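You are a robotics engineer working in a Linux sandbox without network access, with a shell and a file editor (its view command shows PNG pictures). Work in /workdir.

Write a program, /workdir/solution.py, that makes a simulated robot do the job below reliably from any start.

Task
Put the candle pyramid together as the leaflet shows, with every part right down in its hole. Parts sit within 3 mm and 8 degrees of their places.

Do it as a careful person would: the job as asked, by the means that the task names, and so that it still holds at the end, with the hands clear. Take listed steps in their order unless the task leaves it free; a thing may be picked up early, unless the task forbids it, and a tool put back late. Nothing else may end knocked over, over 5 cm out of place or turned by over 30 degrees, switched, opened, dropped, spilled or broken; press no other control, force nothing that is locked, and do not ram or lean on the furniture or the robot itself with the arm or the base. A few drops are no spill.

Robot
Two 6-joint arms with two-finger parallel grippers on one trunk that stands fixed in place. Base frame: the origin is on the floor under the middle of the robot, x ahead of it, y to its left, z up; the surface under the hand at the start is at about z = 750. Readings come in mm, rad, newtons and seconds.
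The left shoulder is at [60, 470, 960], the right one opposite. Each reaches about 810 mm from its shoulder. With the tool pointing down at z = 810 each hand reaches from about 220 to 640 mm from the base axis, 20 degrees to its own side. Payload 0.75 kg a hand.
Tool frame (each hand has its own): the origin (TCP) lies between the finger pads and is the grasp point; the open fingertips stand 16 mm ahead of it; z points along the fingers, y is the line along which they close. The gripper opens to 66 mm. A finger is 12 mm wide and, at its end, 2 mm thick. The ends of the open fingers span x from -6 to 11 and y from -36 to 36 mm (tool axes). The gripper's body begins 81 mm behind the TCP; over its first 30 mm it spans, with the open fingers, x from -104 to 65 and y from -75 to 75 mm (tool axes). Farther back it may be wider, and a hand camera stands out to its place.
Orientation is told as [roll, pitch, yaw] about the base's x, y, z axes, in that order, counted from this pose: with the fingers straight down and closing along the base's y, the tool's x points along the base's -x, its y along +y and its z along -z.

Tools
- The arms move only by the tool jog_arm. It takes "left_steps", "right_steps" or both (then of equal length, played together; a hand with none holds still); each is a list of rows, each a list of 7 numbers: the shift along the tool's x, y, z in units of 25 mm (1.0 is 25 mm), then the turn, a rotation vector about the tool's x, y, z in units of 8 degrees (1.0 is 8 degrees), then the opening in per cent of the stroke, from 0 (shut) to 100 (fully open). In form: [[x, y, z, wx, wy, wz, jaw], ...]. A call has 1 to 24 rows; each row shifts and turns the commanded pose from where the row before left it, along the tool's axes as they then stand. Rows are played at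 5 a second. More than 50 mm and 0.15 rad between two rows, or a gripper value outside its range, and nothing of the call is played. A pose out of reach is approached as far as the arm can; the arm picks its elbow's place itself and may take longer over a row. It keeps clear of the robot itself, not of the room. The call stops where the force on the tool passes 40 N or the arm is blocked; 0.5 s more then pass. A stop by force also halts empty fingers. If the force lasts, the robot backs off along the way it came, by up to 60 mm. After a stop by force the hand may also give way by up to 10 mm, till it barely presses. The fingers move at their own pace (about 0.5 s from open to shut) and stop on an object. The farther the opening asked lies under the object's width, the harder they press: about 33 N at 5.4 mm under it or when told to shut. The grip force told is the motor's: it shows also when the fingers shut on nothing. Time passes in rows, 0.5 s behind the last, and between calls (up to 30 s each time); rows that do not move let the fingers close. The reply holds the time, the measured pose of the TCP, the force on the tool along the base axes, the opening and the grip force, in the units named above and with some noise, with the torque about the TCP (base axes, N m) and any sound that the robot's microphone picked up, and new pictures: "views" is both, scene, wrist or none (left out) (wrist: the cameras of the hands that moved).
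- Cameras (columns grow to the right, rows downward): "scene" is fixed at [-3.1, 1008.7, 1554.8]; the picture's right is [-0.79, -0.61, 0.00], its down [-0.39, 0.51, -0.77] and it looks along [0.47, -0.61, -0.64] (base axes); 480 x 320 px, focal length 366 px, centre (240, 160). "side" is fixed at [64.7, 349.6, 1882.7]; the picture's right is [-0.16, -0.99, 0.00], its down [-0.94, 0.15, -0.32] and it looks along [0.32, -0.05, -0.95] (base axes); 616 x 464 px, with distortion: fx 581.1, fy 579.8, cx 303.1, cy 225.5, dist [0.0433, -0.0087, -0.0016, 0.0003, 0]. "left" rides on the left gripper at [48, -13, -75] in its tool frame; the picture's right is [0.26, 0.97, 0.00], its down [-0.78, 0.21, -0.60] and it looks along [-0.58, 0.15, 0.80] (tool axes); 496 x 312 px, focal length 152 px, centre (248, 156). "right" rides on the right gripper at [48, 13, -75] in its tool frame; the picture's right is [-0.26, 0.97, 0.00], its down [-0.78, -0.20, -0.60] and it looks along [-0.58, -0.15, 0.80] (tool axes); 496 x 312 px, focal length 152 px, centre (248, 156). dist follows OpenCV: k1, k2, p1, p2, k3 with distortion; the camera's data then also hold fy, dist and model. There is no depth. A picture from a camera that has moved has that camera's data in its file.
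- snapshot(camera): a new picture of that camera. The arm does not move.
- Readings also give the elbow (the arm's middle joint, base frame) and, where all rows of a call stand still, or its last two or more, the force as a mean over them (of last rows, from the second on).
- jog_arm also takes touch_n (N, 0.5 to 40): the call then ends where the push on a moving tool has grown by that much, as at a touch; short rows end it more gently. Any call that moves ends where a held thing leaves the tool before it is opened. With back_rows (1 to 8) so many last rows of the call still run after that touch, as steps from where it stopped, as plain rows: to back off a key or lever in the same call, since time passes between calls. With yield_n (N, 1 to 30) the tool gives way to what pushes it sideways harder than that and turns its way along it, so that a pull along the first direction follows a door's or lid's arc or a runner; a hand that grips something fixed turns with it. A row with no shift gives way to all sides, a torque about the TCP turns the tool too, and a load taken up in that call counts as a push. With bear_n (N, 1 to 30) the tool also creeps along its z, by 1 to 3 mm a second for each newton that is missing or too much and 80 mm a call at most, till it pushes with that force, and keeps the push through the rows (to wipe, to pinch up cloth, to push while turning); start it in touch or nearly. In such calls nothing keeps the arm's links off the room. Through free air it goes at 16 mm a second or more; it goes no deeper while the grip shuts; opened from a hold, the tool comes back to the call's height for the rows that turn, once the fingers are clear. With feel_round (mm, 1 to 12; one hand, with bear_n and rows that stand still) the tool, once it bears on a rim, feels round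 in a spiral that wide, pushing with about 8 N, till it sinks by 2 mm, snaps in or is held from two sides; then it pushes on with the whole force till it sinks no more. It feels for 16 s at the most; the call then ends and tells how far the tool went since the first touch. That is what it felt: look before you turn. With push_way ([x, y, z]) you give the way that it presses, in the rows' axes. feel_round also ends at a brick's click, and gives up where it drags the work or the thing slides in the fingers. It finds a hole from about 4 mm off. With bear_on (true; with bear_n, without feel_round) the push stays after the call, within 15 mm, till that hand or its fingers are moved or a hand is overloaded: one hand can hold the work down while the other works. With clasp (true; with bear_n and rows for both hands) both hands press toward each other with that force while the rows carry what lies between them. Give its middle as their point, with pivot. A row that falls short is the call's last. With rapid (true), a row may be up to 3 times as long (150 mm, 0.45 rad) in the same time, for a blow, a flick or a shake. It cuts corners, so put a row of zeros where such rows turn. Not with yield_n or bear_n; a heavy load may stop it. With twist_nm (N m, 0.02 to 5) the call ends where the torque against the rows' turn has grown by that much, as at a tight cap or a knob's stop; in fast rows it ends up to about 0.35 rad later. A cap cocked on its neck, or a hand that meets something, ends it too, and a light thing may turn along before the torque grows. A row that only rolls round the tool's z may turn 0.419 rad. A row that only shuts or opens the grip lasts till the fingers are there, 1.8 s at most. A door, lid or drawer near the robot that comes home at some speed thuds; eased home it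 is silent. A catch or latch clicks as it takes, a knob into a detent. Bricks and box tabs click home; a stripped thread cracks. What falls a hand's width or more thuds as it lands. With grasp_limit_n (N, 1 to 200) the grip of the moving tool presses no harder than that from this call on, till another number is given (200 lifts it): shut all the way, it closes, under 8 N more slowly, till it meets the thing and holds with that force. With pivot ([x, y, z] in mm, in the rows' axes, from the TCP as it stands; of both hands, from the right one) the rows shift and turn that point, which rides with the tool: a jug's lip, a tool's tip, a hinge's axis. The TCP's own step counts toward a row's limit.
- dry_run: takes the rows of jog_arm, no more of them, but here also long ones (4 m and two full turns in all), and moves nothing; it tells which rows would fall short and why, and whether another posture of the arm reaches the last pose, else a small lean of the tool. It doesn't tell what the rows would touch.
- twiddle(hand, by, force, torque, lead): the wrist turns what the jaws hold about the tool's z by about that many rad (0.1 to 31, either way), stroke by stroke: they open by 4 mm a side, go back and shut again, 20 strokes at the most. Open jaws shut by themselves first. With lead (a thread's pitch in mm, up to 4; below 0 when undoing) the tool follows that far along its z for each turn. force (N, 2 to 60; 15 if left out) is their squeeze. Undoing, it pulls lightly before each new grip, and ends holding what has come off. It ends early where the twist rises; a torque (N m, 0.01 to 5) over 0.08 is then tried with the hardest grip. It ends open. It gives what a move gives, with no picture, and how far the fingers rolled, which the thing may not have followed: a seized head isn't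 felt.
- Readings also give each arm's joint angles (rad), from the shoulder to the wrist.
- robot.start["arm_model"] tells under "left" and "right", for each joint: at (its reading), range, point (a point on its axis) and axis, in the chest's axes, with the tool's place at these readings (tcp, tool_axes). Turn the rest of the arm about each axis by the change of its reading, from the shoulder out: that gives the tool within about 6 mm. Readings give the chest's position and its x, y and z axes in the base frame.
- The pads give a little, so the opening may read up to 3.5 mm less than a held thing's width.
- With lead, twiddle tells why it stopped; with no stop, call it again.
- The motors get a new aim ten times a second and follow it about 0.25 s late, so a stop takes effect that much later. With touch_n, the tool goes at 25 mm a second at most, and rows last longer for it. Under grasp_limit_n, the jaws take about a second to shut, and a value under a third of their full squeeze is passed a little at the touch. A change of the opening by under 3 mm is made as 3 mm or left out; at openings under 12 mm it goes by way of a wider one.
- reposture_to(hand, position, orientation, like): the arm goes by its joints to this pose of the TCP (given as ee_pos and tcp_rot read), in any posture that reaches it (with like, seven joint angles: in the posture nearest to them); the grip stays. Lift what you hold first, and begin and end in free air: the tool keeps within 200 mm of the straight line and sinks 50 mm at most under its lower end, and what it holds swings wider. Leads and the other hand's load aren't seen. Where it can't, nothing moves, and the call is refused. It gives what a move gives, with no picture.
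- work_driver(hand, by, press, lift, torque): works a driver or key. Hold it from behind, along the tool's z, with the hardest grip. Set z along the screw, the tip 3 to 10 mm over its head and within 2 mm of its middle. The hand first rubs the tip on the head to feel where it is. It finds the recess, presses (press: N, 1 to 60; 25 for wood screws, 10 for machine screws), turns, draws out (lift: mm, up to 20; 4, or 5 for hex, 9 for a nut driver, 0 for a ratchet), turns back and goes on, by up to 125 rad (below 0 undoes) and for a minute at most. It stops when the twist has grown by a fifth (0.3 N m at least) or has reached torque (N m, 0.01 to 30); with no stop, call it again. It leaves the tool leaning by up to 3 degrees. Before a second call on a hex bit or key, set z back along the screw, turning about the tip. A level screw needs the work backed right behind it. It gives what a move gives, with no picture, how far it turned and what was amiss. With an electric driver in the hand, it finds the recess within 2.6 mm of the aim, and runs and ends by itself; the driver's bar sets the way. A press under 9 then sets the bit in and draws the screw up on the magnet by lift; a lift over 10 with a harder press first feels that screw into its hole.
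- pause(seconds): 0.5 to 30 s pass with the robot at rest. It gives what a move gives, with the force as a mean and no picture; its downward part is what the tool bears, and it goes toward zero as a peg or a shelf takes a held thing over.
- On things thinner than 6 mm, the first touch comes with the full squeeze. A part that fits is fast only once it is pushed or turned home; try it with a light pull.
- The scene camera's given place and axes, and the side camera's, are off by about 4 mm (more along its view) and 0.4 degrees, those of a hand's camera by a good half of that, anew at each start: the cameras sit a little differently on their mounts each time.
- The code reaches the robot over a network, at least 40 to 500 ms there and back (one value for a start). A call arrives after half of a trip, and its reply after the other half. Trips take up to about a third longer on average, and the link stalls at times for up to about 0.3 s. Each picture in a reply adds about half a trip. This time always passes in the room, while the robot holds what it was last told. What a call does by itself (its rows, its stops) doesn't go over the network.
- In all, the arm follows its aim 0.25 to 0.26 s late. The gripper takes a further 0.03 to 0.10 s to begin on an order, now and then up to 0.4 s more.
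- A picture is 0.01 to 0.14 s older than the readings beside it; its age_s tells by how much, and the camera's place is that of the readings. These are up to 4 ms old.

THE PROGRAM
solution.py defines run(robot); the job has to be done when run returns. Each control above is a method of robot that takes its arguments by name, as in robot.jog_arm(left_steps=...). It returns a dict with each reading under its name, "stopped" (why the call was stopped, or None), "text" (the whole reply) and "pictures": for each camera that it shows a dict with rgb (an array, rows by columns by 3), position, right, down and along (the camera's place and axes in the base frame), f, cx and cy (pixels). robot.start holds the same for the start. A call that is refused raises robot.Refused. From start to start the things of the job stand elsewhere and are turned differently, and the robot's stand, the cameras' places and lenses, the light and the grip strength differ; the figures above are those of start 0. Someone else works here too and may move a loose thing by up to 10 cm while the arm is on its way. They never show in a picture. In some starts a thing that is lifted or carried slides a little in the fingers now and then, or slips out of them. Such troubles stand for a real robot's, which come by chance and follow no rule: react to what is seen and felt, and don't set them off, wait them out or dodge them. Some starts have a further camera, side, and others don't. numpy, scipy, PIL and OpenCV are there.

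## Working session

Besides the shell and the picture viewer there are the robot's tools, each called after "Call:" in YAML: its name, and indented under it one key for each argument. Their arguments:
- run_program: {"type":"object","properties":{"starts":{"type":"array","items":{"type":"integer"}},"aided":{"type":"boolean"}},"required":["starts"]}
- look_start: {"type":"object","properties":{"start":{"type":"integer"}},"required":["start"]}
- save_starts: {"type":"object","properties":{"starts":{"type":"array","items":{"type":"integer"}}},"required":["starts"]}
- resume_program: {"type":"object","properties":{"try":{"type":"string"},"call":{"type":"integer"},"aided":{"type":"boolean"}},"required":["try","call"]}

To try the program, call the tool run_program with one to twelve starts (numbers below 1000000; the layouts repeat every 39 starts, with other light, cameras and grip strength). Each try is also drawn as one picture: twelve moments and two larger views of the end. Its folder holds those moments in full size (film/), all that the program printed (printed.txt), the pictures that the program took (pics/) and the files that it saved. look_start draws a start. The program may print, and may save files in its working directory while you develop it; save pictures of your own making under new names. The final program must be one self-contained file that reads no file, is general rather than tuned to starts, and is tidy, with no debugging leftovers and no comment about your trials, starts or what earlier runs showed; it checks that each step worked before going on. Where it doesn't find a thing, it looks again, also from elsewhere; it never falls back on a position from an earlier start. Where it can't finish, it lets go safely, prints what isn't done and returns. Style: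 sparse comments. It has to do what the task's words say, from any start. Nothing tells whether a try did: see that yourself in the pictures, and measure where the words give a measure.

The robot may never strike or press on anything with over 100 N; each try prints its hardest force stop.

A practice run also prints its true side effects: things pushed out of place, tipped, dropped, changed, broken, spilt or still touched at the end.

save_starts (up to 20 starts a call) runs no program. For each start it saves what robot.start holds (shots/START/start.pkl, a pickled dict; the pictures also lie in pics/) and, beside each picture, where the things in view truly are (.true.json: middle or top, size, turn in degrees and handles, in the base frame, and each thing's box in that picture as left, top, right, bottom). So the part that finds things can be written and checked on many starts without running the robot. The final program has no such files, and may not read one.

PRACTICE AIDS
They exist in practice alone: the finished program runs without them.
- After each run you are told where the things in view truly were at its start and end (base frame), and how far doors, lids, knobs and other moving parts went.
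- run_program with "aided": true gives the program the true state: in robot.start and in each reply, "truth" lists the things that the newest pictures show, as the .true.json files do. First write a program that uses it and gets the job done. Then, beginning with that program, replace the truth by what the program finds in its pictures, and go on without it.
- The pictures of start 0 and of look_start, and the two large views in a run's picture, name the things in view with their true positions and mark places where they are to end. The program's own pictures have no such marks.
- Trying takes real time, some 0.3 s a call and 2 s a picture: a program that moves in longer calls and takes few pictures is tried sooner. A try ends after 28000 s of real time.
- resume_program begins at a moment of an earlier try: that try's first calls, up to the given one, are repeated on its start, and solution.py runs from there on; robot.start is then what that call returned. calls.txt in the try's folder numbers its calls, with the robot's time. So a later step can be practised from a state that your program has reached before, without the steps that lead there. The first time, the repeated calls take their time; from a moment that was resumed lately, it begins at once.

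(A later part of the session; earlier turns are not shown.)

View /workdir/v/a.png

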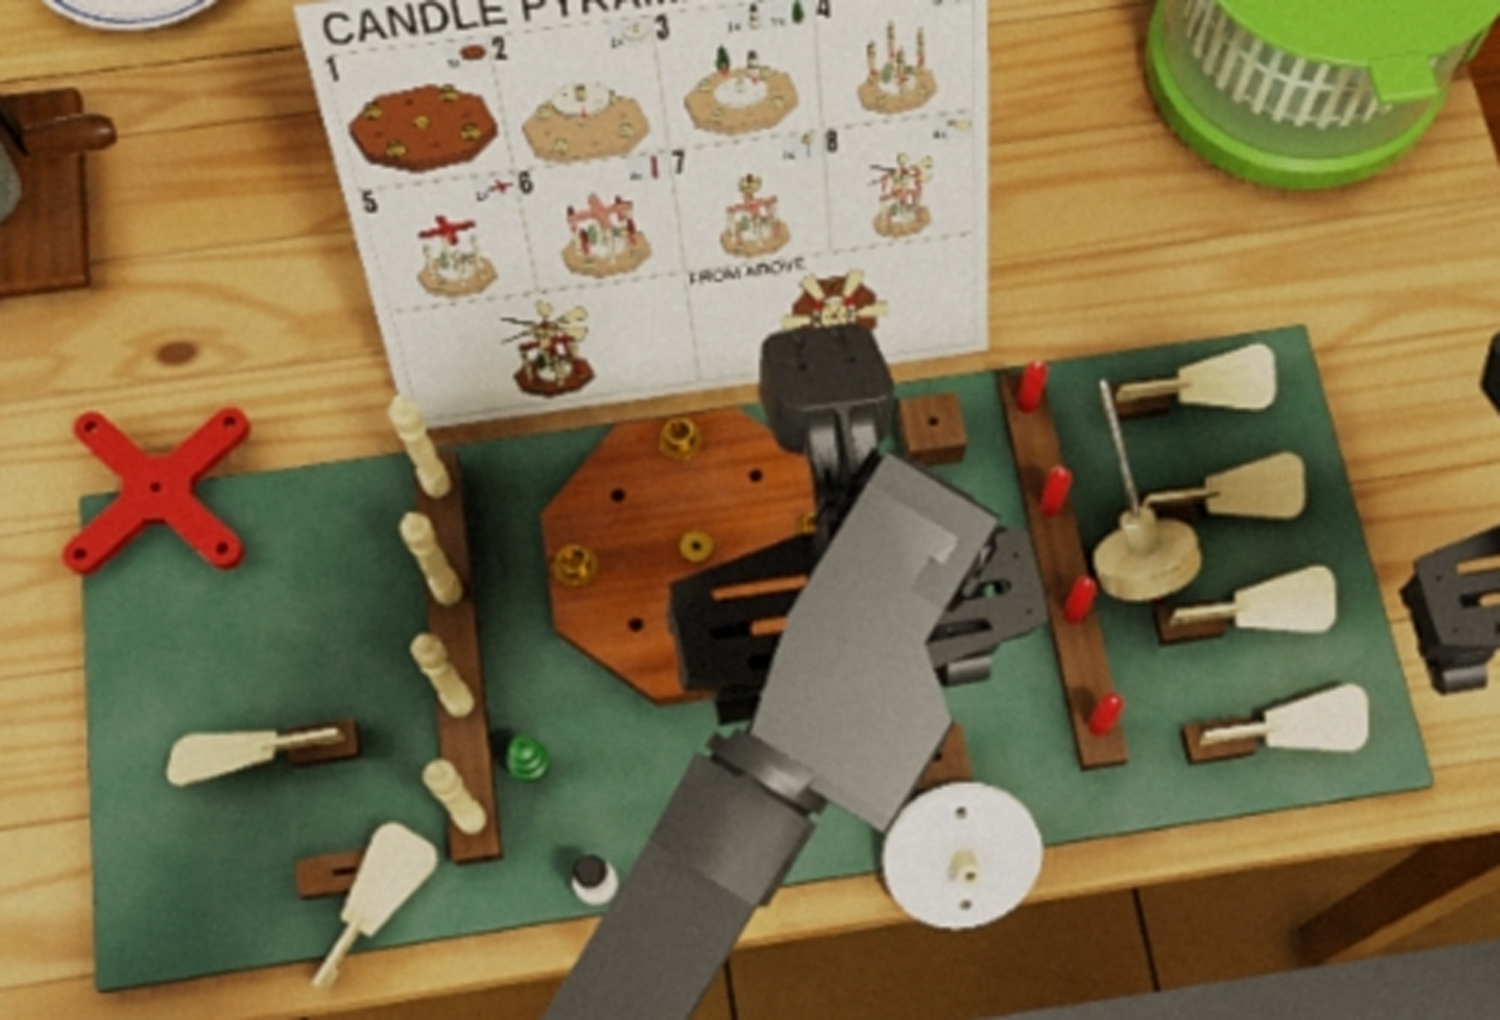

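View /workdir/v/b.png

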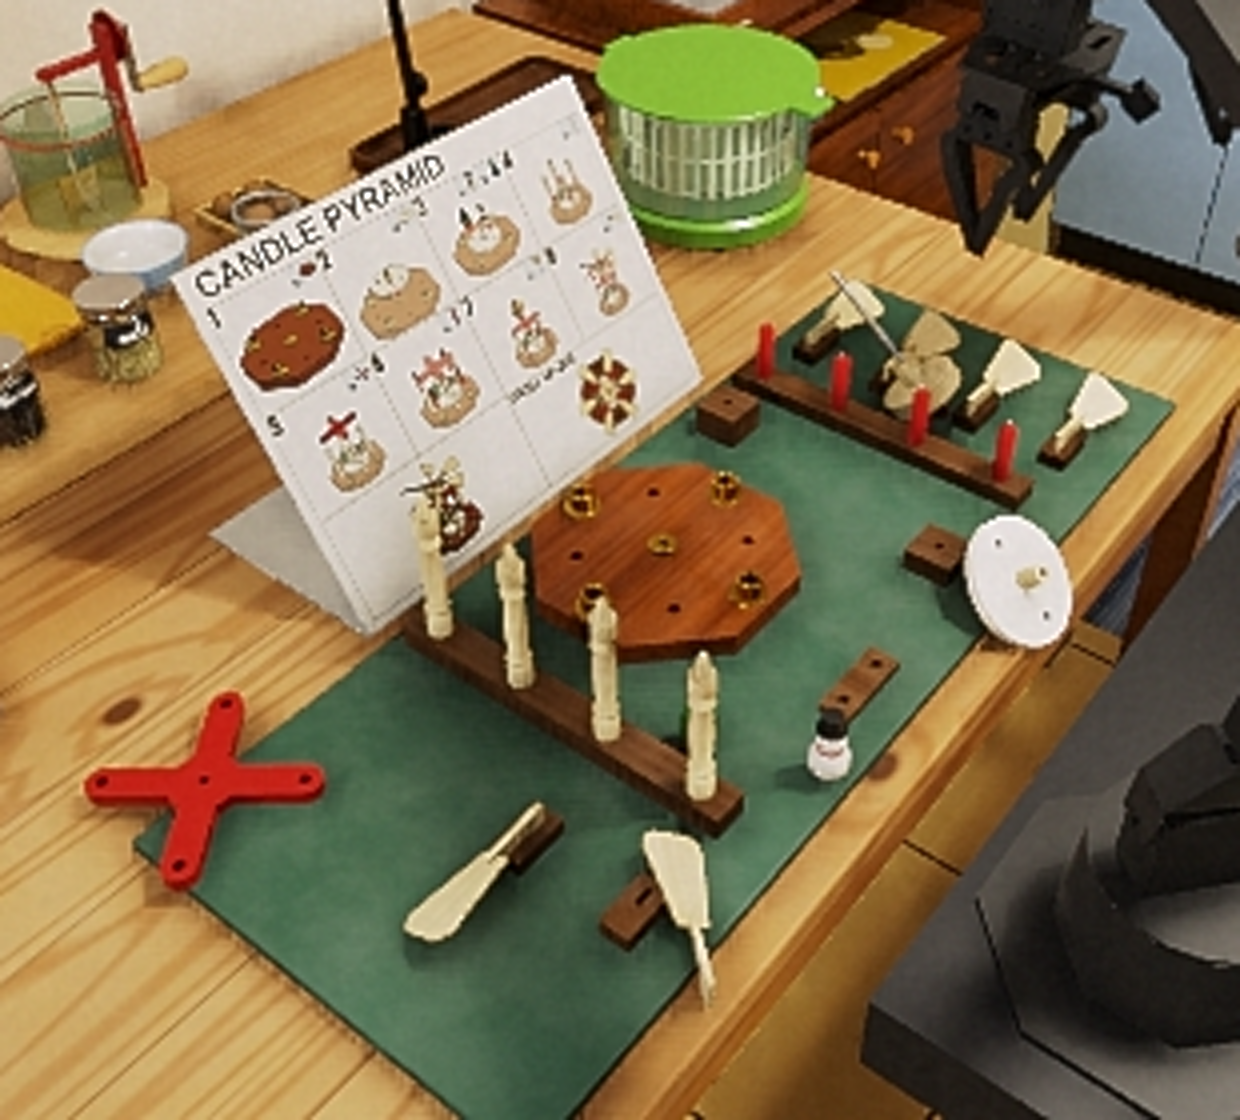

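```bash
cd /workdir; python3 -c "
import json,glob,os
for s in range(39):
    th={}
    for f in glob.glob(f'shots/{s}/pics/*.true.json'):
        for t in json.load(open(f))['things']:
            th[(t['name'],tuple(t['centre']))]=t
    print('start',s, [os.path.basename(f) for f in glob.glob(f'shots/{s}/pics/*.png')])
    if s<6:
      for k in sorted(th):
        t=th[k]; print('   ',t['name'],t['centre'],t['size'],t['yaw'],t['tilt'],t['foot_top_z'], {a:b for a,b in t.items() if a not in ('name','centre','size','yaw','tilt','foot_top_z','box')})
"
python3 -c "
import cv2, numpy as np
for k in range(0,39,6):
    ims=[]
    for s in range(k,k+6):
        if s<39:
            im=cv2.imread(f'shots/{s}/pics/000_side.png'); im=cv2.resize(im,(616,464)); cv2.putText(im,str(s),(5,25),0,0.9,(0,0,255),2)
        else: im=np.zeros((464,616,3),np.uint8)
        ims.append(im)
    cv2.imwrite(f'v/side{k}.png',np.vstack([np.hstack(ims[:3]),np.hstack(ims[3:])]))
"
```

```text
start 0 ['000_scene.png', '000_left.png', '000_right.png', '000_side.png']
    cross frame [632.0, 703.0, 767.0] [118.0, 118.0, 11.0] 174.0 0 [762.0, 773.0] {}
    hub shaft [498.0, 52.0, 829.0] [68.0, 67.0, 173.0] -39.0 139 [733.0, 926.0] {}
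    pyramid candle [360.0, 95.0, 797.0] [14.0, 14.0, 71.0] -90.0 0 [762.0, 833.0] {}
    pyramid candle [440.0, 95.0, 797.0] [14.0, 14.0, 71.0] -90.0 0 [762.0, 833.0] {}
    pyramid candle [520.0, 95.0, 797.0] [14.0, 14.0, 71.0] -89.0 0 [762.0, 833.0] {}
    pyramid candle [600.0, 95.0, 797.0] [14.0, 14.0, 71.0] -90.0 0 [762.0, 833.0] {}
    snow disc [286.0, 201.0, 781.0] [102.0, 102.0, 49.0] 177.0 43 [728.0, 835.0] {}
    turned post [360.0, 510.0, 838.0] [17.0, 16.0, 143.0] -90.0 0 [767.0, 910.0] {}
    turned post [440.0, 510.0, 838.0] [17.0, 16.0, 143.0] -90.0 0 [767.0, 910.0] {}
    turned post [520.0, 510.0, 838.0] [17.0, 16.0, 143.0] -90.0 0 [767.0, 910.0] {}
    turned post [600.0, 510.0, 838.0] [17.0, 16.0, 143.0] -90.0 0 [767.0, 910.0] {}
    wooden fir [393.0, 469.0, 794.0] [27.0, 26.0, 65.0] 58.0 0 [762.0, 827.0] {}
    wooden snowman [307.0, 436.0, 793.0] [27.0, 26.0, 63.0] 161.0 0 [762.0, 825.0] {}
    wooden vane [314.0, 583.0, 769.0] [112.0, 40.0, 33.0] -39.0 2 [750.0, 788.0] {}
    wooden vane [340.0, -25.0, 777.0] [112.0, 40.0, 33.0] -90.0 4 [757.0, 797.0] {}
    wooden vane [430.0, 644.0, 777.0] [112.0, 40.0, 33.0] 90.0 4 [757.0, 797.0] {}
start 1 ['000_scene.png', '000_left.png', '000_right.png', '000_side.png']
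    cross frame [593.0, 588.0, 767.0] [118.0, 118.0, 11.0] -81.0 0 [762.0, 773.0] {}
    hub shaft [532.0, 89.0, 795.0] [68.0, 67.0, 173.0] -86.0 90 [760.0, 831.0] {}
    pyramid candle [360.0, -5.0, 797.0] [14.0, 14.0, 71.0] -90.0 0 [762.0, 833.0] {}
    pyramid candle [440.0, -5.0, 797.0] [14.0, 14.0, 71.0] -90.0 0 [762.0, 833.0] {}
    pyramid candle [520.0, -5.0, 797.0] [14.0, 14.0, 71.0] -90.0 0 [762.0, 833.0] {}
    pyramid candle [600.0, -5.0, 797.0] [14.0, 14.0, 71.0] -90.0 0 [762.0, 833.0] {}
    snow disc [355.0, 105.0, 787.0] [102.0, 102.0, 49.0] -90.0 0 [763.0, 812.0] {}
    turned post [360.0, 410.0, 838.0] [17.0, 16.0, 143.0] -90.0 0 [767.0, 910.0] {}
    turned post [440.0, 410.0, 838.0] [17.0, 16.0, 143.0] -90.0 0 [767.0, 910.0] {}
    turned post [520.0, 410.0, 838.0] [17.0, 16.0, 143.0] -90.0 0 [767.0, 910.0] {}
    turned post [600.0, 410.0, 838.0] [17.0, 16.0, 143.0] -90.0 0 [767.0, 910.0] {}
    wooden fir [479.0, 568.0, 794.0] [27.0, 26.0, 65.0] 109.0 0 [762.0, 827.0] {}
    wooden snowman [320.0, 307.0, 793.0] [27.0, 26.0, 63.0] 164.0 0 [762.0, 825.0] {}
    wooden vane [340.0, -125.0, 777.0] [112.0, 40.0, 33.0] -90.0 4 [757.0, 797.0] {}
    wooden vane [340.0, 544.0, 777.0] [112.0, 40.0, 33.0] 90.0 4 [757.0, 797.0] {}
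    wooden vane [430.0, 545.0, 777.0] [112.0, 40.0, 33.0] 90.0 4 [757.0, 797.0] {}
start 2 ['000_scene.png', '000_left.png', '000_right.png', '000_side.png']
    cross frame [543.0, 700.0, 767.0] [118.0, 118.0, 11.0] 178.0 0 [762.0, 773.0] {}
    hub shaft [589.0, 163.0, 848.0] [68.0, 67.0, 173.0] -90.0 1 [761.0, 936.0] {}
    pyramid candle [360.0, 95.0, 797.0] [14.0, 14.0, 71.0] -90.0 0 [762.0, 833.0] {}
    pyramid candle [440.0, 95.0, 797.0] [14.0, 14.0, 71.0] -90.0 0 [762.0, 833.0] {}
    pyramid candle [520.0, 95.0, 797.0] [14.0, 14.0, 71.0] -90.0 0 [762.0, 833.0] {}
    pyramid candle [600.0, 95.0, 797.0] [14.0, 14.0, 71.0] -90.0 0 [762.0, 833.0] {}
    snow disc [305.0, 184.0, 783.0] [102.0, 102.0, 49.0] -130.0 34 [723.0, 843.0] {}
    turned post [360.0, 510.0, 838.0] [17.0, 16.0, 143.0] -90.0 0 [767.0, 910.0] {}
    turned post [440.0, 510.0, 838.0] [17.0, 16.0, 143.0] -90.0 0 [767.0, 910.0] {}
    turned post [520.0, 510.0, 838.0] [17.0, 16.0, 143.0] -90.0 0 [767.0, 910.0] {}
    turned post [600.0, 510.0, 838.0] [17.0, 16.0, 143.0] -90.0 0 [767.0, 910.0] {}
    wooden fir [321.0, 533.0, 794.0] [27.0, 26.0, 65.0] 23.0 0 [762.0, 827.0] {}
    wooden snowman [378.0, 430.0, 793.0] [27.0, 26.0, 63.0] -171.0 0 [762.0, 825.0] {}
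    wooden vane [328.0, -25.0, 768.0] [112.0, 40.0, 33.0] 20.0 4 [749.0, 787.0] {}
    wooden vane [340.0, 644.0, 777.0] [112.0, 40.0, 33.0] 90.0 4 [757.0, 797.0] {}
    wooden vane [430.0, 644.0, 777.0] [112.0, 40.0, 33.0] 90.0 4 [757.0, 797.0] {}
start 3 ['000_scene.png', '000_left.png', '000_right.png', '000_side.png']
    cross frame [635.0, 534.0, 767.0] [118.0, 118.0, 11.0] -48.0 0 [762.0, 773.0] {}
    hub shaft [483.0, -111.0, 829.0] [68.0, 67.0, 173.0] 86.0 139 [733.0, 926.0] {}
    pyramid candle [360.0, -5.0, 797.0] [14.0, 14.0, 71.0] -90.0 0 [762.0, 833.0] {}
    pyramid candle [436.0, -7.0, 798.0] [14.0, 14.0, 71.0] -95.0 10 [761.0, 834.0] {}
    pyramid candle [523.0, -8.0, 798.0] [14.0, 14.0, 71.0] -84.0 10 [761.0, 834.0] {}
    pyramid candle [600.0, -5.0, 797.0] [14.0, 14.0, 71.0] -90.0 0 [762.0, 833.0] {}
    snow disc [335.0, 148.0, 785.0] [102.0, 102.0, 49.0] -97.0 21 [739.0, 831.0] {}
    turned post [360.0, 410.0, 838.0] [17.0, 16.0, 143.0] -90.0 0 [767.0, 910.0] {}
    turned post [440.0, 410.0, 838.0] [17.0, 16.0, 143.0] -90.0 0 [767.0, 910.0] {}
    turned post [520.0, 410.0, 838.0] [17.0, 16.0, 143.0] -90.0 0 [767.0, 910.0] {}
    turned post [600.0, 410.0, 838.0] [17.0, 16.0, 143.0] -90.0 0 [767.0, 910.0] {}
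    wooden fir [485.0, 453.0, 794.0] [27.0, 26.0, 65.0] -172.0 0 [762.0, 827.0] {}
    wooden snowman [452.0, 372.0, 793.0] [27.0, 26.0, 63.0] 171.0 0 [762.0, 825.0] {}
    wooden vane [340.0, -125.0, 777.0] [112.0, 40.0, 33.0] -90.0 4 [757.0, 797.0] {}
    wooden vane [340.0, 544.0, 777.0] [112.0, 40.0, 33.0] 90.0 4 [757.0, 797.0] {}
    wooden vane [430.0, 545.0, 777.0] [112.0, 40.0, 33.0] 90.0 4 [757.0, 797.0] {}
start 4 ['000_scene.png', '000_left.png', '000_right.png', '000_side.png']
    cross frame [597.0, 590.0, 767.0] [118.0, 118.0, 11.0] -126.0 0 [762.0, 773.0] {}
    hub shaft [452.0, 79.0, 795.0] [68.0, 67.0, 173.0] 2.0 90 [760.0, 831.0] {}
    pyramid candle [360.0, -5.0, 797.0] [14.0, 14.0, 71.0] -90.0 0 [762.0, 833.0] {}
    pyramid candle [440.0, -5.0, 797.0] [14.0, 14.0, 71.0] -90.0 0 [762.0, 833.0] {}
    pyramid candle [520.0, -5.0, 797.0] [14.0, 14.0, 71.0] -90.0 0 [762.0, 833.0] {}
    pyramid candle [600.0, -5.0, 797.0] [14.0, 14.0, 71.0] -90.0 0 [762.0, 833.0] {}
    snow disc [355.0, 105.0, 787.0] [102.0, 102.0, 49.0] -90.0 0 [763.0, 812.0] {}
    turned post [360.0, 410.0, 838.0] [17.0, 16.0, 143.0] -90.0 0 [767.0, 910.0] {}
    turned post [440.0, 410.0, 838.0] [17.0, 16.0, 143.0] -90.0 0 [767.0, 910.0] {}
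    turned post [520.0, 410.0, 838.0] [17.0, 16.0, 143.0] -90.0 0 [767.0, 910.0] {}
    turned post [600.0, 410.0, 838.0] [17.0, 16.0, 143.0] -90.0 0 [767.0, 910.0] {}
    wooden fir [325.0, 350.0, 794.0] [27.0, 26.0, 65.0] -106.0 0 [762.0, 827.0] {}
    wooden snowman [377.0, 338.0, 793.0] [27.0, 26.0, 63.0] -43.0 0 [762.0, 825.0] {}
    wooden vane [340.0, -125.0, 777.0] [112.0, 40.0, 33.0] -90.0 4 [757.0, 797.0] {}
    wooden vane [340.0, 544.0, 777.0] [112.0, 40.0, 33.0] 90.0 4 [757.0, 797.0] {}
    wooden vane [430.0, 544.0, 777.0] [112.0, 40.0, 33.0] 90.0 4 [757.0, 797.0] {}
start 5 ['000_scene.png', '000_left.png', '000_right.png', '000_side.png']
    cross frame [591.0, 591.0, 767.0] [118.0, 118.0, 11.0] -108.0 0 [762.0, 773.0] {}
    hub shaft [589.0, 64.0, 848.0] [68.0, 67.0, 173.0] -90.0 1 [761.0, 936.0] {}
    pyramid candle [360.0, -5.0, 797.0] [14.0, 14.0, 71.0] -90.0 0 [762.0, 833.0] {}
    pyramid candle [440.0, -5.0, 797.0] [14.0, 14.0, 71.0] -90.0 0 [762.0, 833.0] {}
    pyramid candle [520.0, -5.0, 797.0] [14.0, 14.0, 71.0] -90.0 0 [762.0, 833.0] {}
    pyramid candle [600.0, -5.0, 797.0] [14.0, 14.0, 71.0] -90.0 0 [762.0, 833.0] {}
    snow disc [336.0, 162.0, 785.0] [102.0, 102.0, 49.0] -72.0 21 [742.0, 829.0] {}
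    turned post [360.0, 410.0, 838.0] [17.0, 16.0, 143.0] -90.0 0 [767.0, 910.0] {}
    turned post [440.0, 410.0, 838.0] [17.0, 16.0, 143.0] -90.0 0 [767.0, 910.0] {}
    turned post [520.0, 410.0, 838.0] [17.0, 16.0, 143.0] -90.0 0 [767.0, 910.0] {}
    turned post [600.0, 410.0, 838.0] [17.0, 16.0, 143.0] -90.0 0 [767.0, 910.0] {}
    wooden fir [296.0, -4.0, 794.0] [27.0, 26.0, 65.0] -113.0 0 [762.0, 827.0] {}
    wooden snowman [494.0, 75.0, 793.0] [27.0, 26.0, 63.0] -169.0 0 [762.0, 825.0] {}
    wooden vane [340.0, -125.0, 777.0] [112.0, 40.0, 33.0] -90.0 4 [757.0, 797.0] {}
    wooden vane [340.0, 544.0, 777.0] [112.0, 40.0, 33.0] 90.0 4 [757.0, 797.0] {}
    wooden vane [430.0, 545.0, 777.0] [112.0, 40.0, 33.0] 90.0 4 [757.0, 797.0] {}
start 6 ['000_scene.png', '000_left.png', '000_right.png', '000_side.png']
start 7 ['000_scene.png', '000_left.png', '000_right.png', '000_side.png']
start 8 ['000_scene.png', '000_left.png', '000_right.png', '000_side.png']
start 9 ['000_scene.png', '000_left.png', '000_right.png', '000_side.png']
start 10 ['000_scene.png', '000_left.png', '000_right.png', '000_side.png']
start 11 ['000_scene.png', '000_left.png', '000_right.png', '000_side.png']
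start 12 ['000_scene.png', '000_left.png', '000_right.png', '000_side.png']
start 13 ['000_scene.png', '000_left.png', '000_right.png', '000_side.png']
start 14 ['000_scene.png', '000_left.png', '000_right.png', '000_side.png']
start 15 ['000_scene.png', '000_left.png', '000_right.png', '000_side.png']
start 16 ['000_scene.png', '000_left.png', '000_right.png', '000_side.png']
start 17 ['000_scene.png', '000_left.png', '000_right.png', '000_side.png']
start 18 ['000_scene.png', '000_left.png', '000_right.png', '000_side.png']
start 19 ['000_scene.png', '000_left.png', '000_right.png', '000_side.png']
start 20 ['000_scene.png', '000_left.png', '000_right.png', '000_side.png']
start 21 ['000_scene.png', '000_left.png', '000_right.png', '000_side.png']
start 22 ['000_scene.png', '000_left.png', '000_right.png', '000_side.png']
start 23 ['000_scene.png', '000_left.png', '000_right.png', '000_side.png']
start 24 ['000_scene.png', '000_left.png', '000_right.png', '000_side.png']
start 25 ['000_scene.png', '000_left.png', '000_right.png', '000_side.png']
start 26 ['000_scene.png', '000_left.png', '000_right.png', '000_side.png']
start 27 ['000_scene.png', '000_left.png', '000_right.png', '000_side.png']
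start 28 ['000_scene.png', '000_left.png', '000_right.png', '000_side.png']
start 29 ['000_scene.png', '000_left.png', '000_right.png', '000_side.png']
start 30 ['000_scene.png', '000_left.png', '000_right.png', '000_side.png']
start 31 ['000_scene.png', '000_left.png', '000_right.png', '000_side.png']
start 32 ['000_scene.png', '000_left.png', '000_right.png', '000_side.png']
start 33 ['000_scene.png', '000_left.png', '000_right.png', '000_side.png']
start 34 ['000_scene.png', '000_left.png', '000_right.png', '000_side.png']
start 35 ['000_scene.png', '000_left.png', '000_right.png', '000_side.png']
start 36 ['000_scene.png', '000_left.png', '000_right.png', '000_side.png']
start 37 ['000_scene.png', '000_left.png', '000_right.png', '000_side.png']
start 38 ['000_scene.png', '000_left.png', '000_right.png', '000_side.png']
```

View /workdir/v/side0.png

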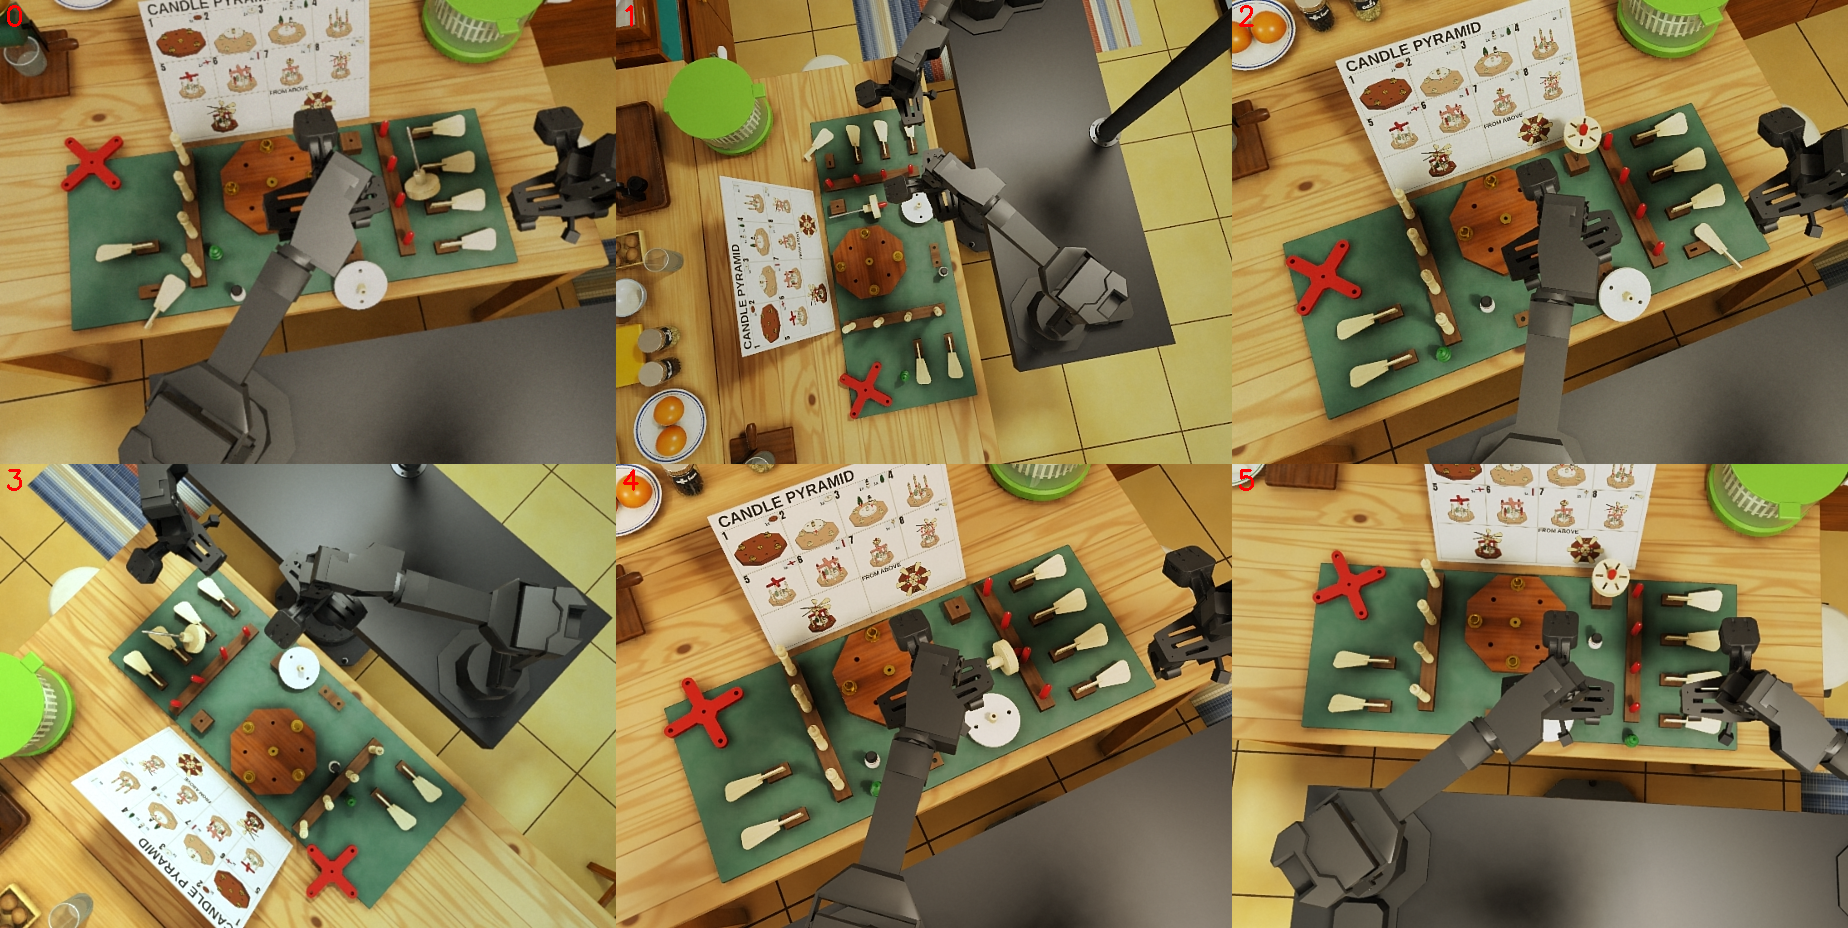

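```bash
cd /workdir; python3 -c "
import json,glob,os
for s in range(39):
    th={}
    for f in glob.glob(f'shots/{s}/pics/*.true.json'):
        for t in json.load(open(f))['things']:
            th[(t['name'],tuple(t['centre']))]=t
    L=list(th.values())
    def g(n): return [t for t in L if t['name']==n]
    def f(t): return '(%d,%d,%d y%d t%d)'%(*t['centre'],t['yaw'],t['tilt'])
    py=[t['centre'][1] for t in g('turned post')]
    print(s,'posty',py[0] if py else None,'X',*map(f,g('cross frame')),'H',*map(f,g('hub shaft')),'D',*map(f,g('snow disc')),'F',*map(f,g('wooden fir')),'S',*map(f,g('wooden snowman')))
    odd=[t for t in g('turned post')+g('pyramid candle') if t['tilt']>0 or (t['centre'][0]-360)%80!=0]+[t for t in g('wooden vane') if t['centre'][2]!=777 or abs(abs(t['yaw'])-90)>1]
    print('      odd', [(t['name'][-6:],f(t)) for t in odd], len(g('turned post')),len(g('pyramid candle')),len(g('wooden vane')), set(t['name'] for t in L)-{'turned post','pyramid candle','wooden vane','cross frame','hub shaft','snow disc','wooden fir','wooden snowman'})
"
```

```text
0 posty 510.0 X (632,703,767 y174 t0) H (498,52,829 y-39 t139) D (286,201,781 y177 t43) F (393,469,794 y58 t0) S (307,436,793 y161 t0)
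      odd [('n vane', '(314,583,769 y-39 t2)')] 4 4 3 set()
1 posty 410.0 X (593,588,767 y-81 t0) H (532,89,795 y-86 t90) D (355,105,787 y-90 t0) F (479,568,794 y109 t0) S (320,307,793 y164 t0)
      odd [] 4 4 3 set()
2 posty 510.0 X (543,700,767 y178 t0) H (589,163,848 y-90 t1) D (305,184,783 y-130 t34) F (321,533,794 y23 t0) S (378,430,793 y-171 t0)
      odd [('n vane', '(328,-25,768 y20 t4)')] 4 4 3 set()
3 posty 410.0 X (635,534,767 y-48 t0) H (483,-111,829 y86 t139) D (335,148,785 y-97 t21) F (485,453,794 y-172 t0) S (452,372,793 y171 t0)
      odd [('candle', '(436,-7,798 y-95 t10)'), ('candle', '(523,-8,798 y-84 t10)')] 4 4 3 set()
4 posty 410.0 X (597,590,767 y-126 t0) H (452,79,795 y2 t90) D (355,105,787 y-90 t0) F (325,350,794 y-106 t0) S (377,338,793 y-43 t0)
      odd [] 4 4 3 set()
5 posty 410.0 X (591,591,767 y-108 t0) H (589,64,848 y-90 t1) D (336,162,785 y-72 t21) F (296,-4,794 y-113 t0) S (494,75,793 y-169 t0)
      odd [] 4 4 3 set()
6 posty 410.0 X (616,525,767 y-176 t0) H (589,64,848 y-90 t1) D (347,128,787 y179 t1) F (425,45,794 y-29 t0) S (302,-34,793 y138 t0)
      odd [] 4 4 3 set()
7 posty 460.0 X (534,637,767 y14 t0) H (559,112,795 y-64 t90) D (295,174,783 y56 t37) F (424,113,794 y142 t0) S (375,388,793 y-19 t0)
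      odd [('n vane', '(303,442,764 y-71 t30)')] 4 4 3 set()
8 posty 410.0 X (622,540,767 y-4 t0) H (562,58,795 y-94 t90) D (310,130,783 y27 t34) F (454,372,794 y-114 t0) S (384,305,793 y34 t0)
      odd [('n vane', '(300,465,764 y-76 t30)')] 4 4 3 set()
9 posty 410.0 X (671,567,767 y89 t0) H (524,69,795 y-179 t90) D (341,106,782 y64 t39) F (364,423,794 y37 t0) S (383,304,793 y-91 t0)
      odd [('d post', '(410,410,838 y-90 t0)'), ('d post', '(490,410,838 y-90 t0)'), ('d post', '(570,410,838 y-90 t0)'), ('d post', '(650,410,838 y-90 t0)'), ('candle', '(410,-5,797 y-90 t0)'), ('candle', '(490,-5,797 y-90 t0)'), ('candle', '(570,-5,797 y-90 t0)'), ('candle', '(650,-5,797 y-90 t0)'), ('n vane', '(374,-142,764 y-34 t30)')] 4 4 3 set()
10 posty 410.0 X (523,578,767 y-22 t0) H (486,71,795 y57 t90) D (355,105,787 y-90 t0) F (522,466,794 y30 t0) S (324,191,793 y8 t0)
      odd [('n vane', '(320,338,764 y-15 t30)')] 4 4 3 set()
11 posty 460.0 X (627,630,767 y47 t0) H (504,115,795 y-157 t90) D (320,198,785 y14 t21) F (504,599,794 y85 t0) S (387,382,793 y-103 t0)
      odd [] 4 4 3 set()
12 posty 460.0 X (575,577,767 y-136 t0) H (548,119,795 y-128 t90) D (355,155,787 y-90 t0) F (299,371,794 y-112 t0) S (298,262,793 y-55 t0)
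      odd [('n vane', '(284,632,763 y70 t44)')] 4 4 3 set()
13 posty 410.0 X (544,563,767 y73 t0) H (535,62,795 y-70 t90) D (317,102,784 y-175 t30) F (441,94,794 y66 t0) S (303,220,793 y-118 t0)
      odd [] 4 4 3 set()
14 posty 410.0 X (608,563,767 y45 t0) H (564,79,795 y-72 t90) D (298,120,783 y-47 t35) F (389,242,774 y99 t101) S (340,453,793 y120 t0)
      odd [('n vane', '(314,544,764 y40 t30)'), ('n vane', '(311,-153,764 y-52 t30)')] 4 4 3 set()
15 posty 460.0 X (611,576,767 y40 t0) H (518,127,829 y-58 t139) D (300,129,783 y-91 t35) F (306,47,794 y130 t0) S (337,237,793 y66 t0)
      odd [('candle', '(517,42,798 y-96 t10)'), ('n vane', '(332,403,764 y-9 t30)')] 4 4 3 set()
16 posty 410.0 X (644,558,767 y114 t0) H (516,82,795 y-73 t90) D (346,110,783 y44 t36) F (560,448,794 y-85 t0) S (392,337,774 y158 t95)
      odd [('d post', '(410,410,838 y-90 t0)'), ('d post', '(490,410,838 y-90 t0)'), ('d post', '(570,410,838 y-90 t0)'), ('d post', '(650,410,838 y-90 t0)'), ('candle', '(410,-5,797 y-90 t0)'), ('candle', '(490,-5,797 y-90 t0)'), ('candle', '(570,-5,797 y-90 t0)'), ('candle', '(650,-5,797 y-90 t0)'), ('n vane', '(348,572,764 y59 t30)')] 4 4 3 set()
17 posty 410.0 X (571,597,767 y-22 t0) H (544,57,795 y-178 t90) D (295,127,783 y103 t36) F (308,438,794 y149 t0) S (359,324,793 y178 t0)
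      odd [] 4 4 3 set()
18 posty 410.0 X (599,541,767 y-152 t0) H (589,63,848 y-90 t1) D (355,105,787 y-90 t0) F (306,198,794 y130 t0) S (335,350,793 y-152 t0)
      odd [('n vane', '(318,588,764 y35 t30)'), ('n vane', '(312,-158,764 y39 t30)')] 4 4 3 set()
19 posty 410.0 X (593,569,767 y169 t0) H (565,59,795 y-106 t90) D (305,81,783 y176 t35) F (320,352,794 y96 t0) S (547,457,793 y-42 t0)
      odd [('n vane', '(310,536,764 y42 t30)')] 4 4 3 set()
20 posty 410.0 X (580,590,767 y-2 t0) H (589,63,848 y-90 t1) D (452,71,786 y-87 t0) F (321,395,794 y96 t0) S (349,46,793 y137 t0)
      odd [] 4 4 3 set()
21 posty 310.0 X (602,497,767 y143 t0) H (615,-28,795 y-113 t90) D (405,5,787 y-90 t0) F (396,260,794 y-169 t0) S (537,-20,793 y8 t0)
      odd [('d post', '(410,310,838 y-90 t0)'), ('d post', '(490,310,838 y-90 t0)'), ('d post', '(570,310,838 y-90 t0)'), ('d post', '(650,310,838 y-90 t0)'), ('candle', '(410,-105,797 y-90 t0)'), ('candle', '(490,-105,797 y-90 t0)'), ('candle', '(570,-105,797 y-90 t0)'), ('candle', '(650,-105,797 y-90 t0)')] 4 4 3 set()
22 posty 460.0 X (553,608,767 y81 t0) H (589,113,848 y-90 t1) D (355,155,787 y-90 t0) F (380,382,794 y-167 t0) S (370,302,793 y32 t0)
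      odd [] 4 4 3 set()
23 posty 410.0 X (632,594,767 y-132 t0) H (589,63,848 y-90 t1) D (304,129,783 y-59 t35) F (356,339,794 y-74 t0) S (457,86,793 y69 t0)
      odd [('n vane', '(326,-120,767 y6 t5)')] 4 4 3 set()
24 posty 410.0 X (620,602,767 y-8 t0) H (496,74,795 y38 t90) D (355,146,785 y179 t21) F (483,510,794 y-9 t0) S (307,261,793 y38 t0)
      odd [('n vane', '(323,-154,764 y-6 t30)')] 4 4 3 set()
25 posty 310.0 X (645,467,767 y-78 t0) H (615,-19,795 y-78 t90) D (405,5,787 y-90 t0) F (432,147,794 y43 t0) S (488,-43,793 y-139 t0)
      odd [('d post', '(410,310,838 y-90 t0)'), ('d post', '(490,310,838 y-90 t0)'), ('d post', '(570,310,838 y-90 t0)'), ('d post', '(650,310,838 y-90 t0)'), ('candle', '(410,-105,797 y-90 t0)'), ('candle', '(490,-105,797 y-90 t0)'), ('candle', '(570,-105,797 y-90 t0)'), ('candle', '(650,-105,797 y-90 t0)'), ('n vane', '(354,-192,767 y-58 t6)')] 4 4 3 set()
26 posty 410.0 X (541,607,767 y-164 t0) H (508,2,784 y-26 t76) D (336,82,787 y23 t0) F (315,356,794 y3 t0) S (312,207,793 y46 t0)
      odd [('candle', '(416,-54,769 y-87 t90)'), ('candle', '(522,-8,798 y-91 t8)')] 4 4 3 set()
27 posty 410.0 X (629,523,767 y112 t0) H (564,84,795 y-38 t90) D (307,172,783 y-151 t35) F (436,30,794 y-177 t0) S (343,355,793 y81 t0)
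      odd [('n vane', '(302,498,767 y-61 t7)')] 4 4 3 set()
28 posty 460.0 X (613,600,767 y21 t0) H (589,113,848 y-90 t1) D (295,151,783 y175 t37) F (387,315,794 y-168 t0) S (310,500,793 y-63 t0)
      odd [] 4 4 3 set()
29 posty 410.0 X (574,532,767 y10 t0) H (484,64,789 y-92 t82) D (296,101,783 y-64 t36) F (387,250,774 y-93 t101) S (300,-10,793 y76 t0)
      odd [] 4 4 3 set()
30 posty 410.0 X (549,548,767 y10 t0) H (538,77,795 y-3 t90) D (313,214,786 y-126 t0) F (315,341,794 y-176 t0) S (399,24,793 y-78 t0)
      odd [] 4 4 3 set()
31 posty 410.0 X (587,605,767 y61 t0) H (486,-40,828 y-36 t138) D (315,129,784 y-103 t32) F (390,259,774 y-86 t101) S (477,103,793 y-57 t0)
      odd [('candle', '(441,-5,797 y-90 t0)'), ('candle', '(522,-8,798 y-89 t9)')] 4 4 3 set()
32 posty 510.0 X (560,637,767 y-61 t0) H (477,177,784 y-115 t76) D (355,205,787 y-90 t0) F (392,377,794 y58 t0) S (321,437,793 y163 t0)
      odd [] 4 4 3 set()
33 posty 510.0 X (536,618,767 y166 t0) H (553,164,795 y-178 t90) D (355,205,787 y-90 t0) F (348,402,794 y-119 t0) S (357,314,793 y167 t0)
      odd [] 4 4 3 set()
34 posty 310.0 X (586,428,767 y-12 t0) H (401,134,795 y108 t90) D (362,-3,783 y163 t34) F (354,335,794 y108 t0) S (514,-37,793 y111 t0)
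      odd [('d post', '(410,310,838 y-90 t0)'), ('d post', '(490,310,838 y-90 t0)'), ('d post', '(570,310,838 y-90 t0)'), ('d post', '(650,310,838 y-90 t0)'), ('candle', '(410,-105,797 y-90 t0)'), ('candle', '(490,-105,797 y-90 t0)'), ('candle', '(570,-105,797 y-90 t0)'), ('candle', '(650,-105,797 y-90 t0)'), ('n vane', '(350,442,768 y-71 t4)')] 4 4 3 set()
35 posty 410.0 X (611,515,767 y-16 t0) H (589,63,848 y-90 t1) D (355,105,787 y-90 t0) F (333,330,794 y24 t0) S (504,57,793 y175 t0)
      odd [] 4 4 3 set()
36 posty 410.0 X (629,538,767 y121 t0) H (589,63,848 y-90 t1) D (346,67,785 y-4 t21) F (514,100,794 y83 t0) S (352,195,793 y-60 t0)
      odd [] 4 4 3 set()
37 posty 410.0 X (556,536,767 y76 t0) H (589,64,848 y-90 t1) D (355,105,787 y-90 t0) F (378,254,794 y-52 t0) S (456,51,793 y110 t0)
      odd [] 4 4 3 set()
38 posty 410.0 X (590,538,767 y-132 t0) H (589,63,848 y-90 t1) D (355,105,787 y-90 t0) F (305,420,794 y-29 t0) S (442,94,793 y-45 t0)
      odd [('n vane', '(301,-86,767 y-59 t6)')] 4 4 3 set()
```

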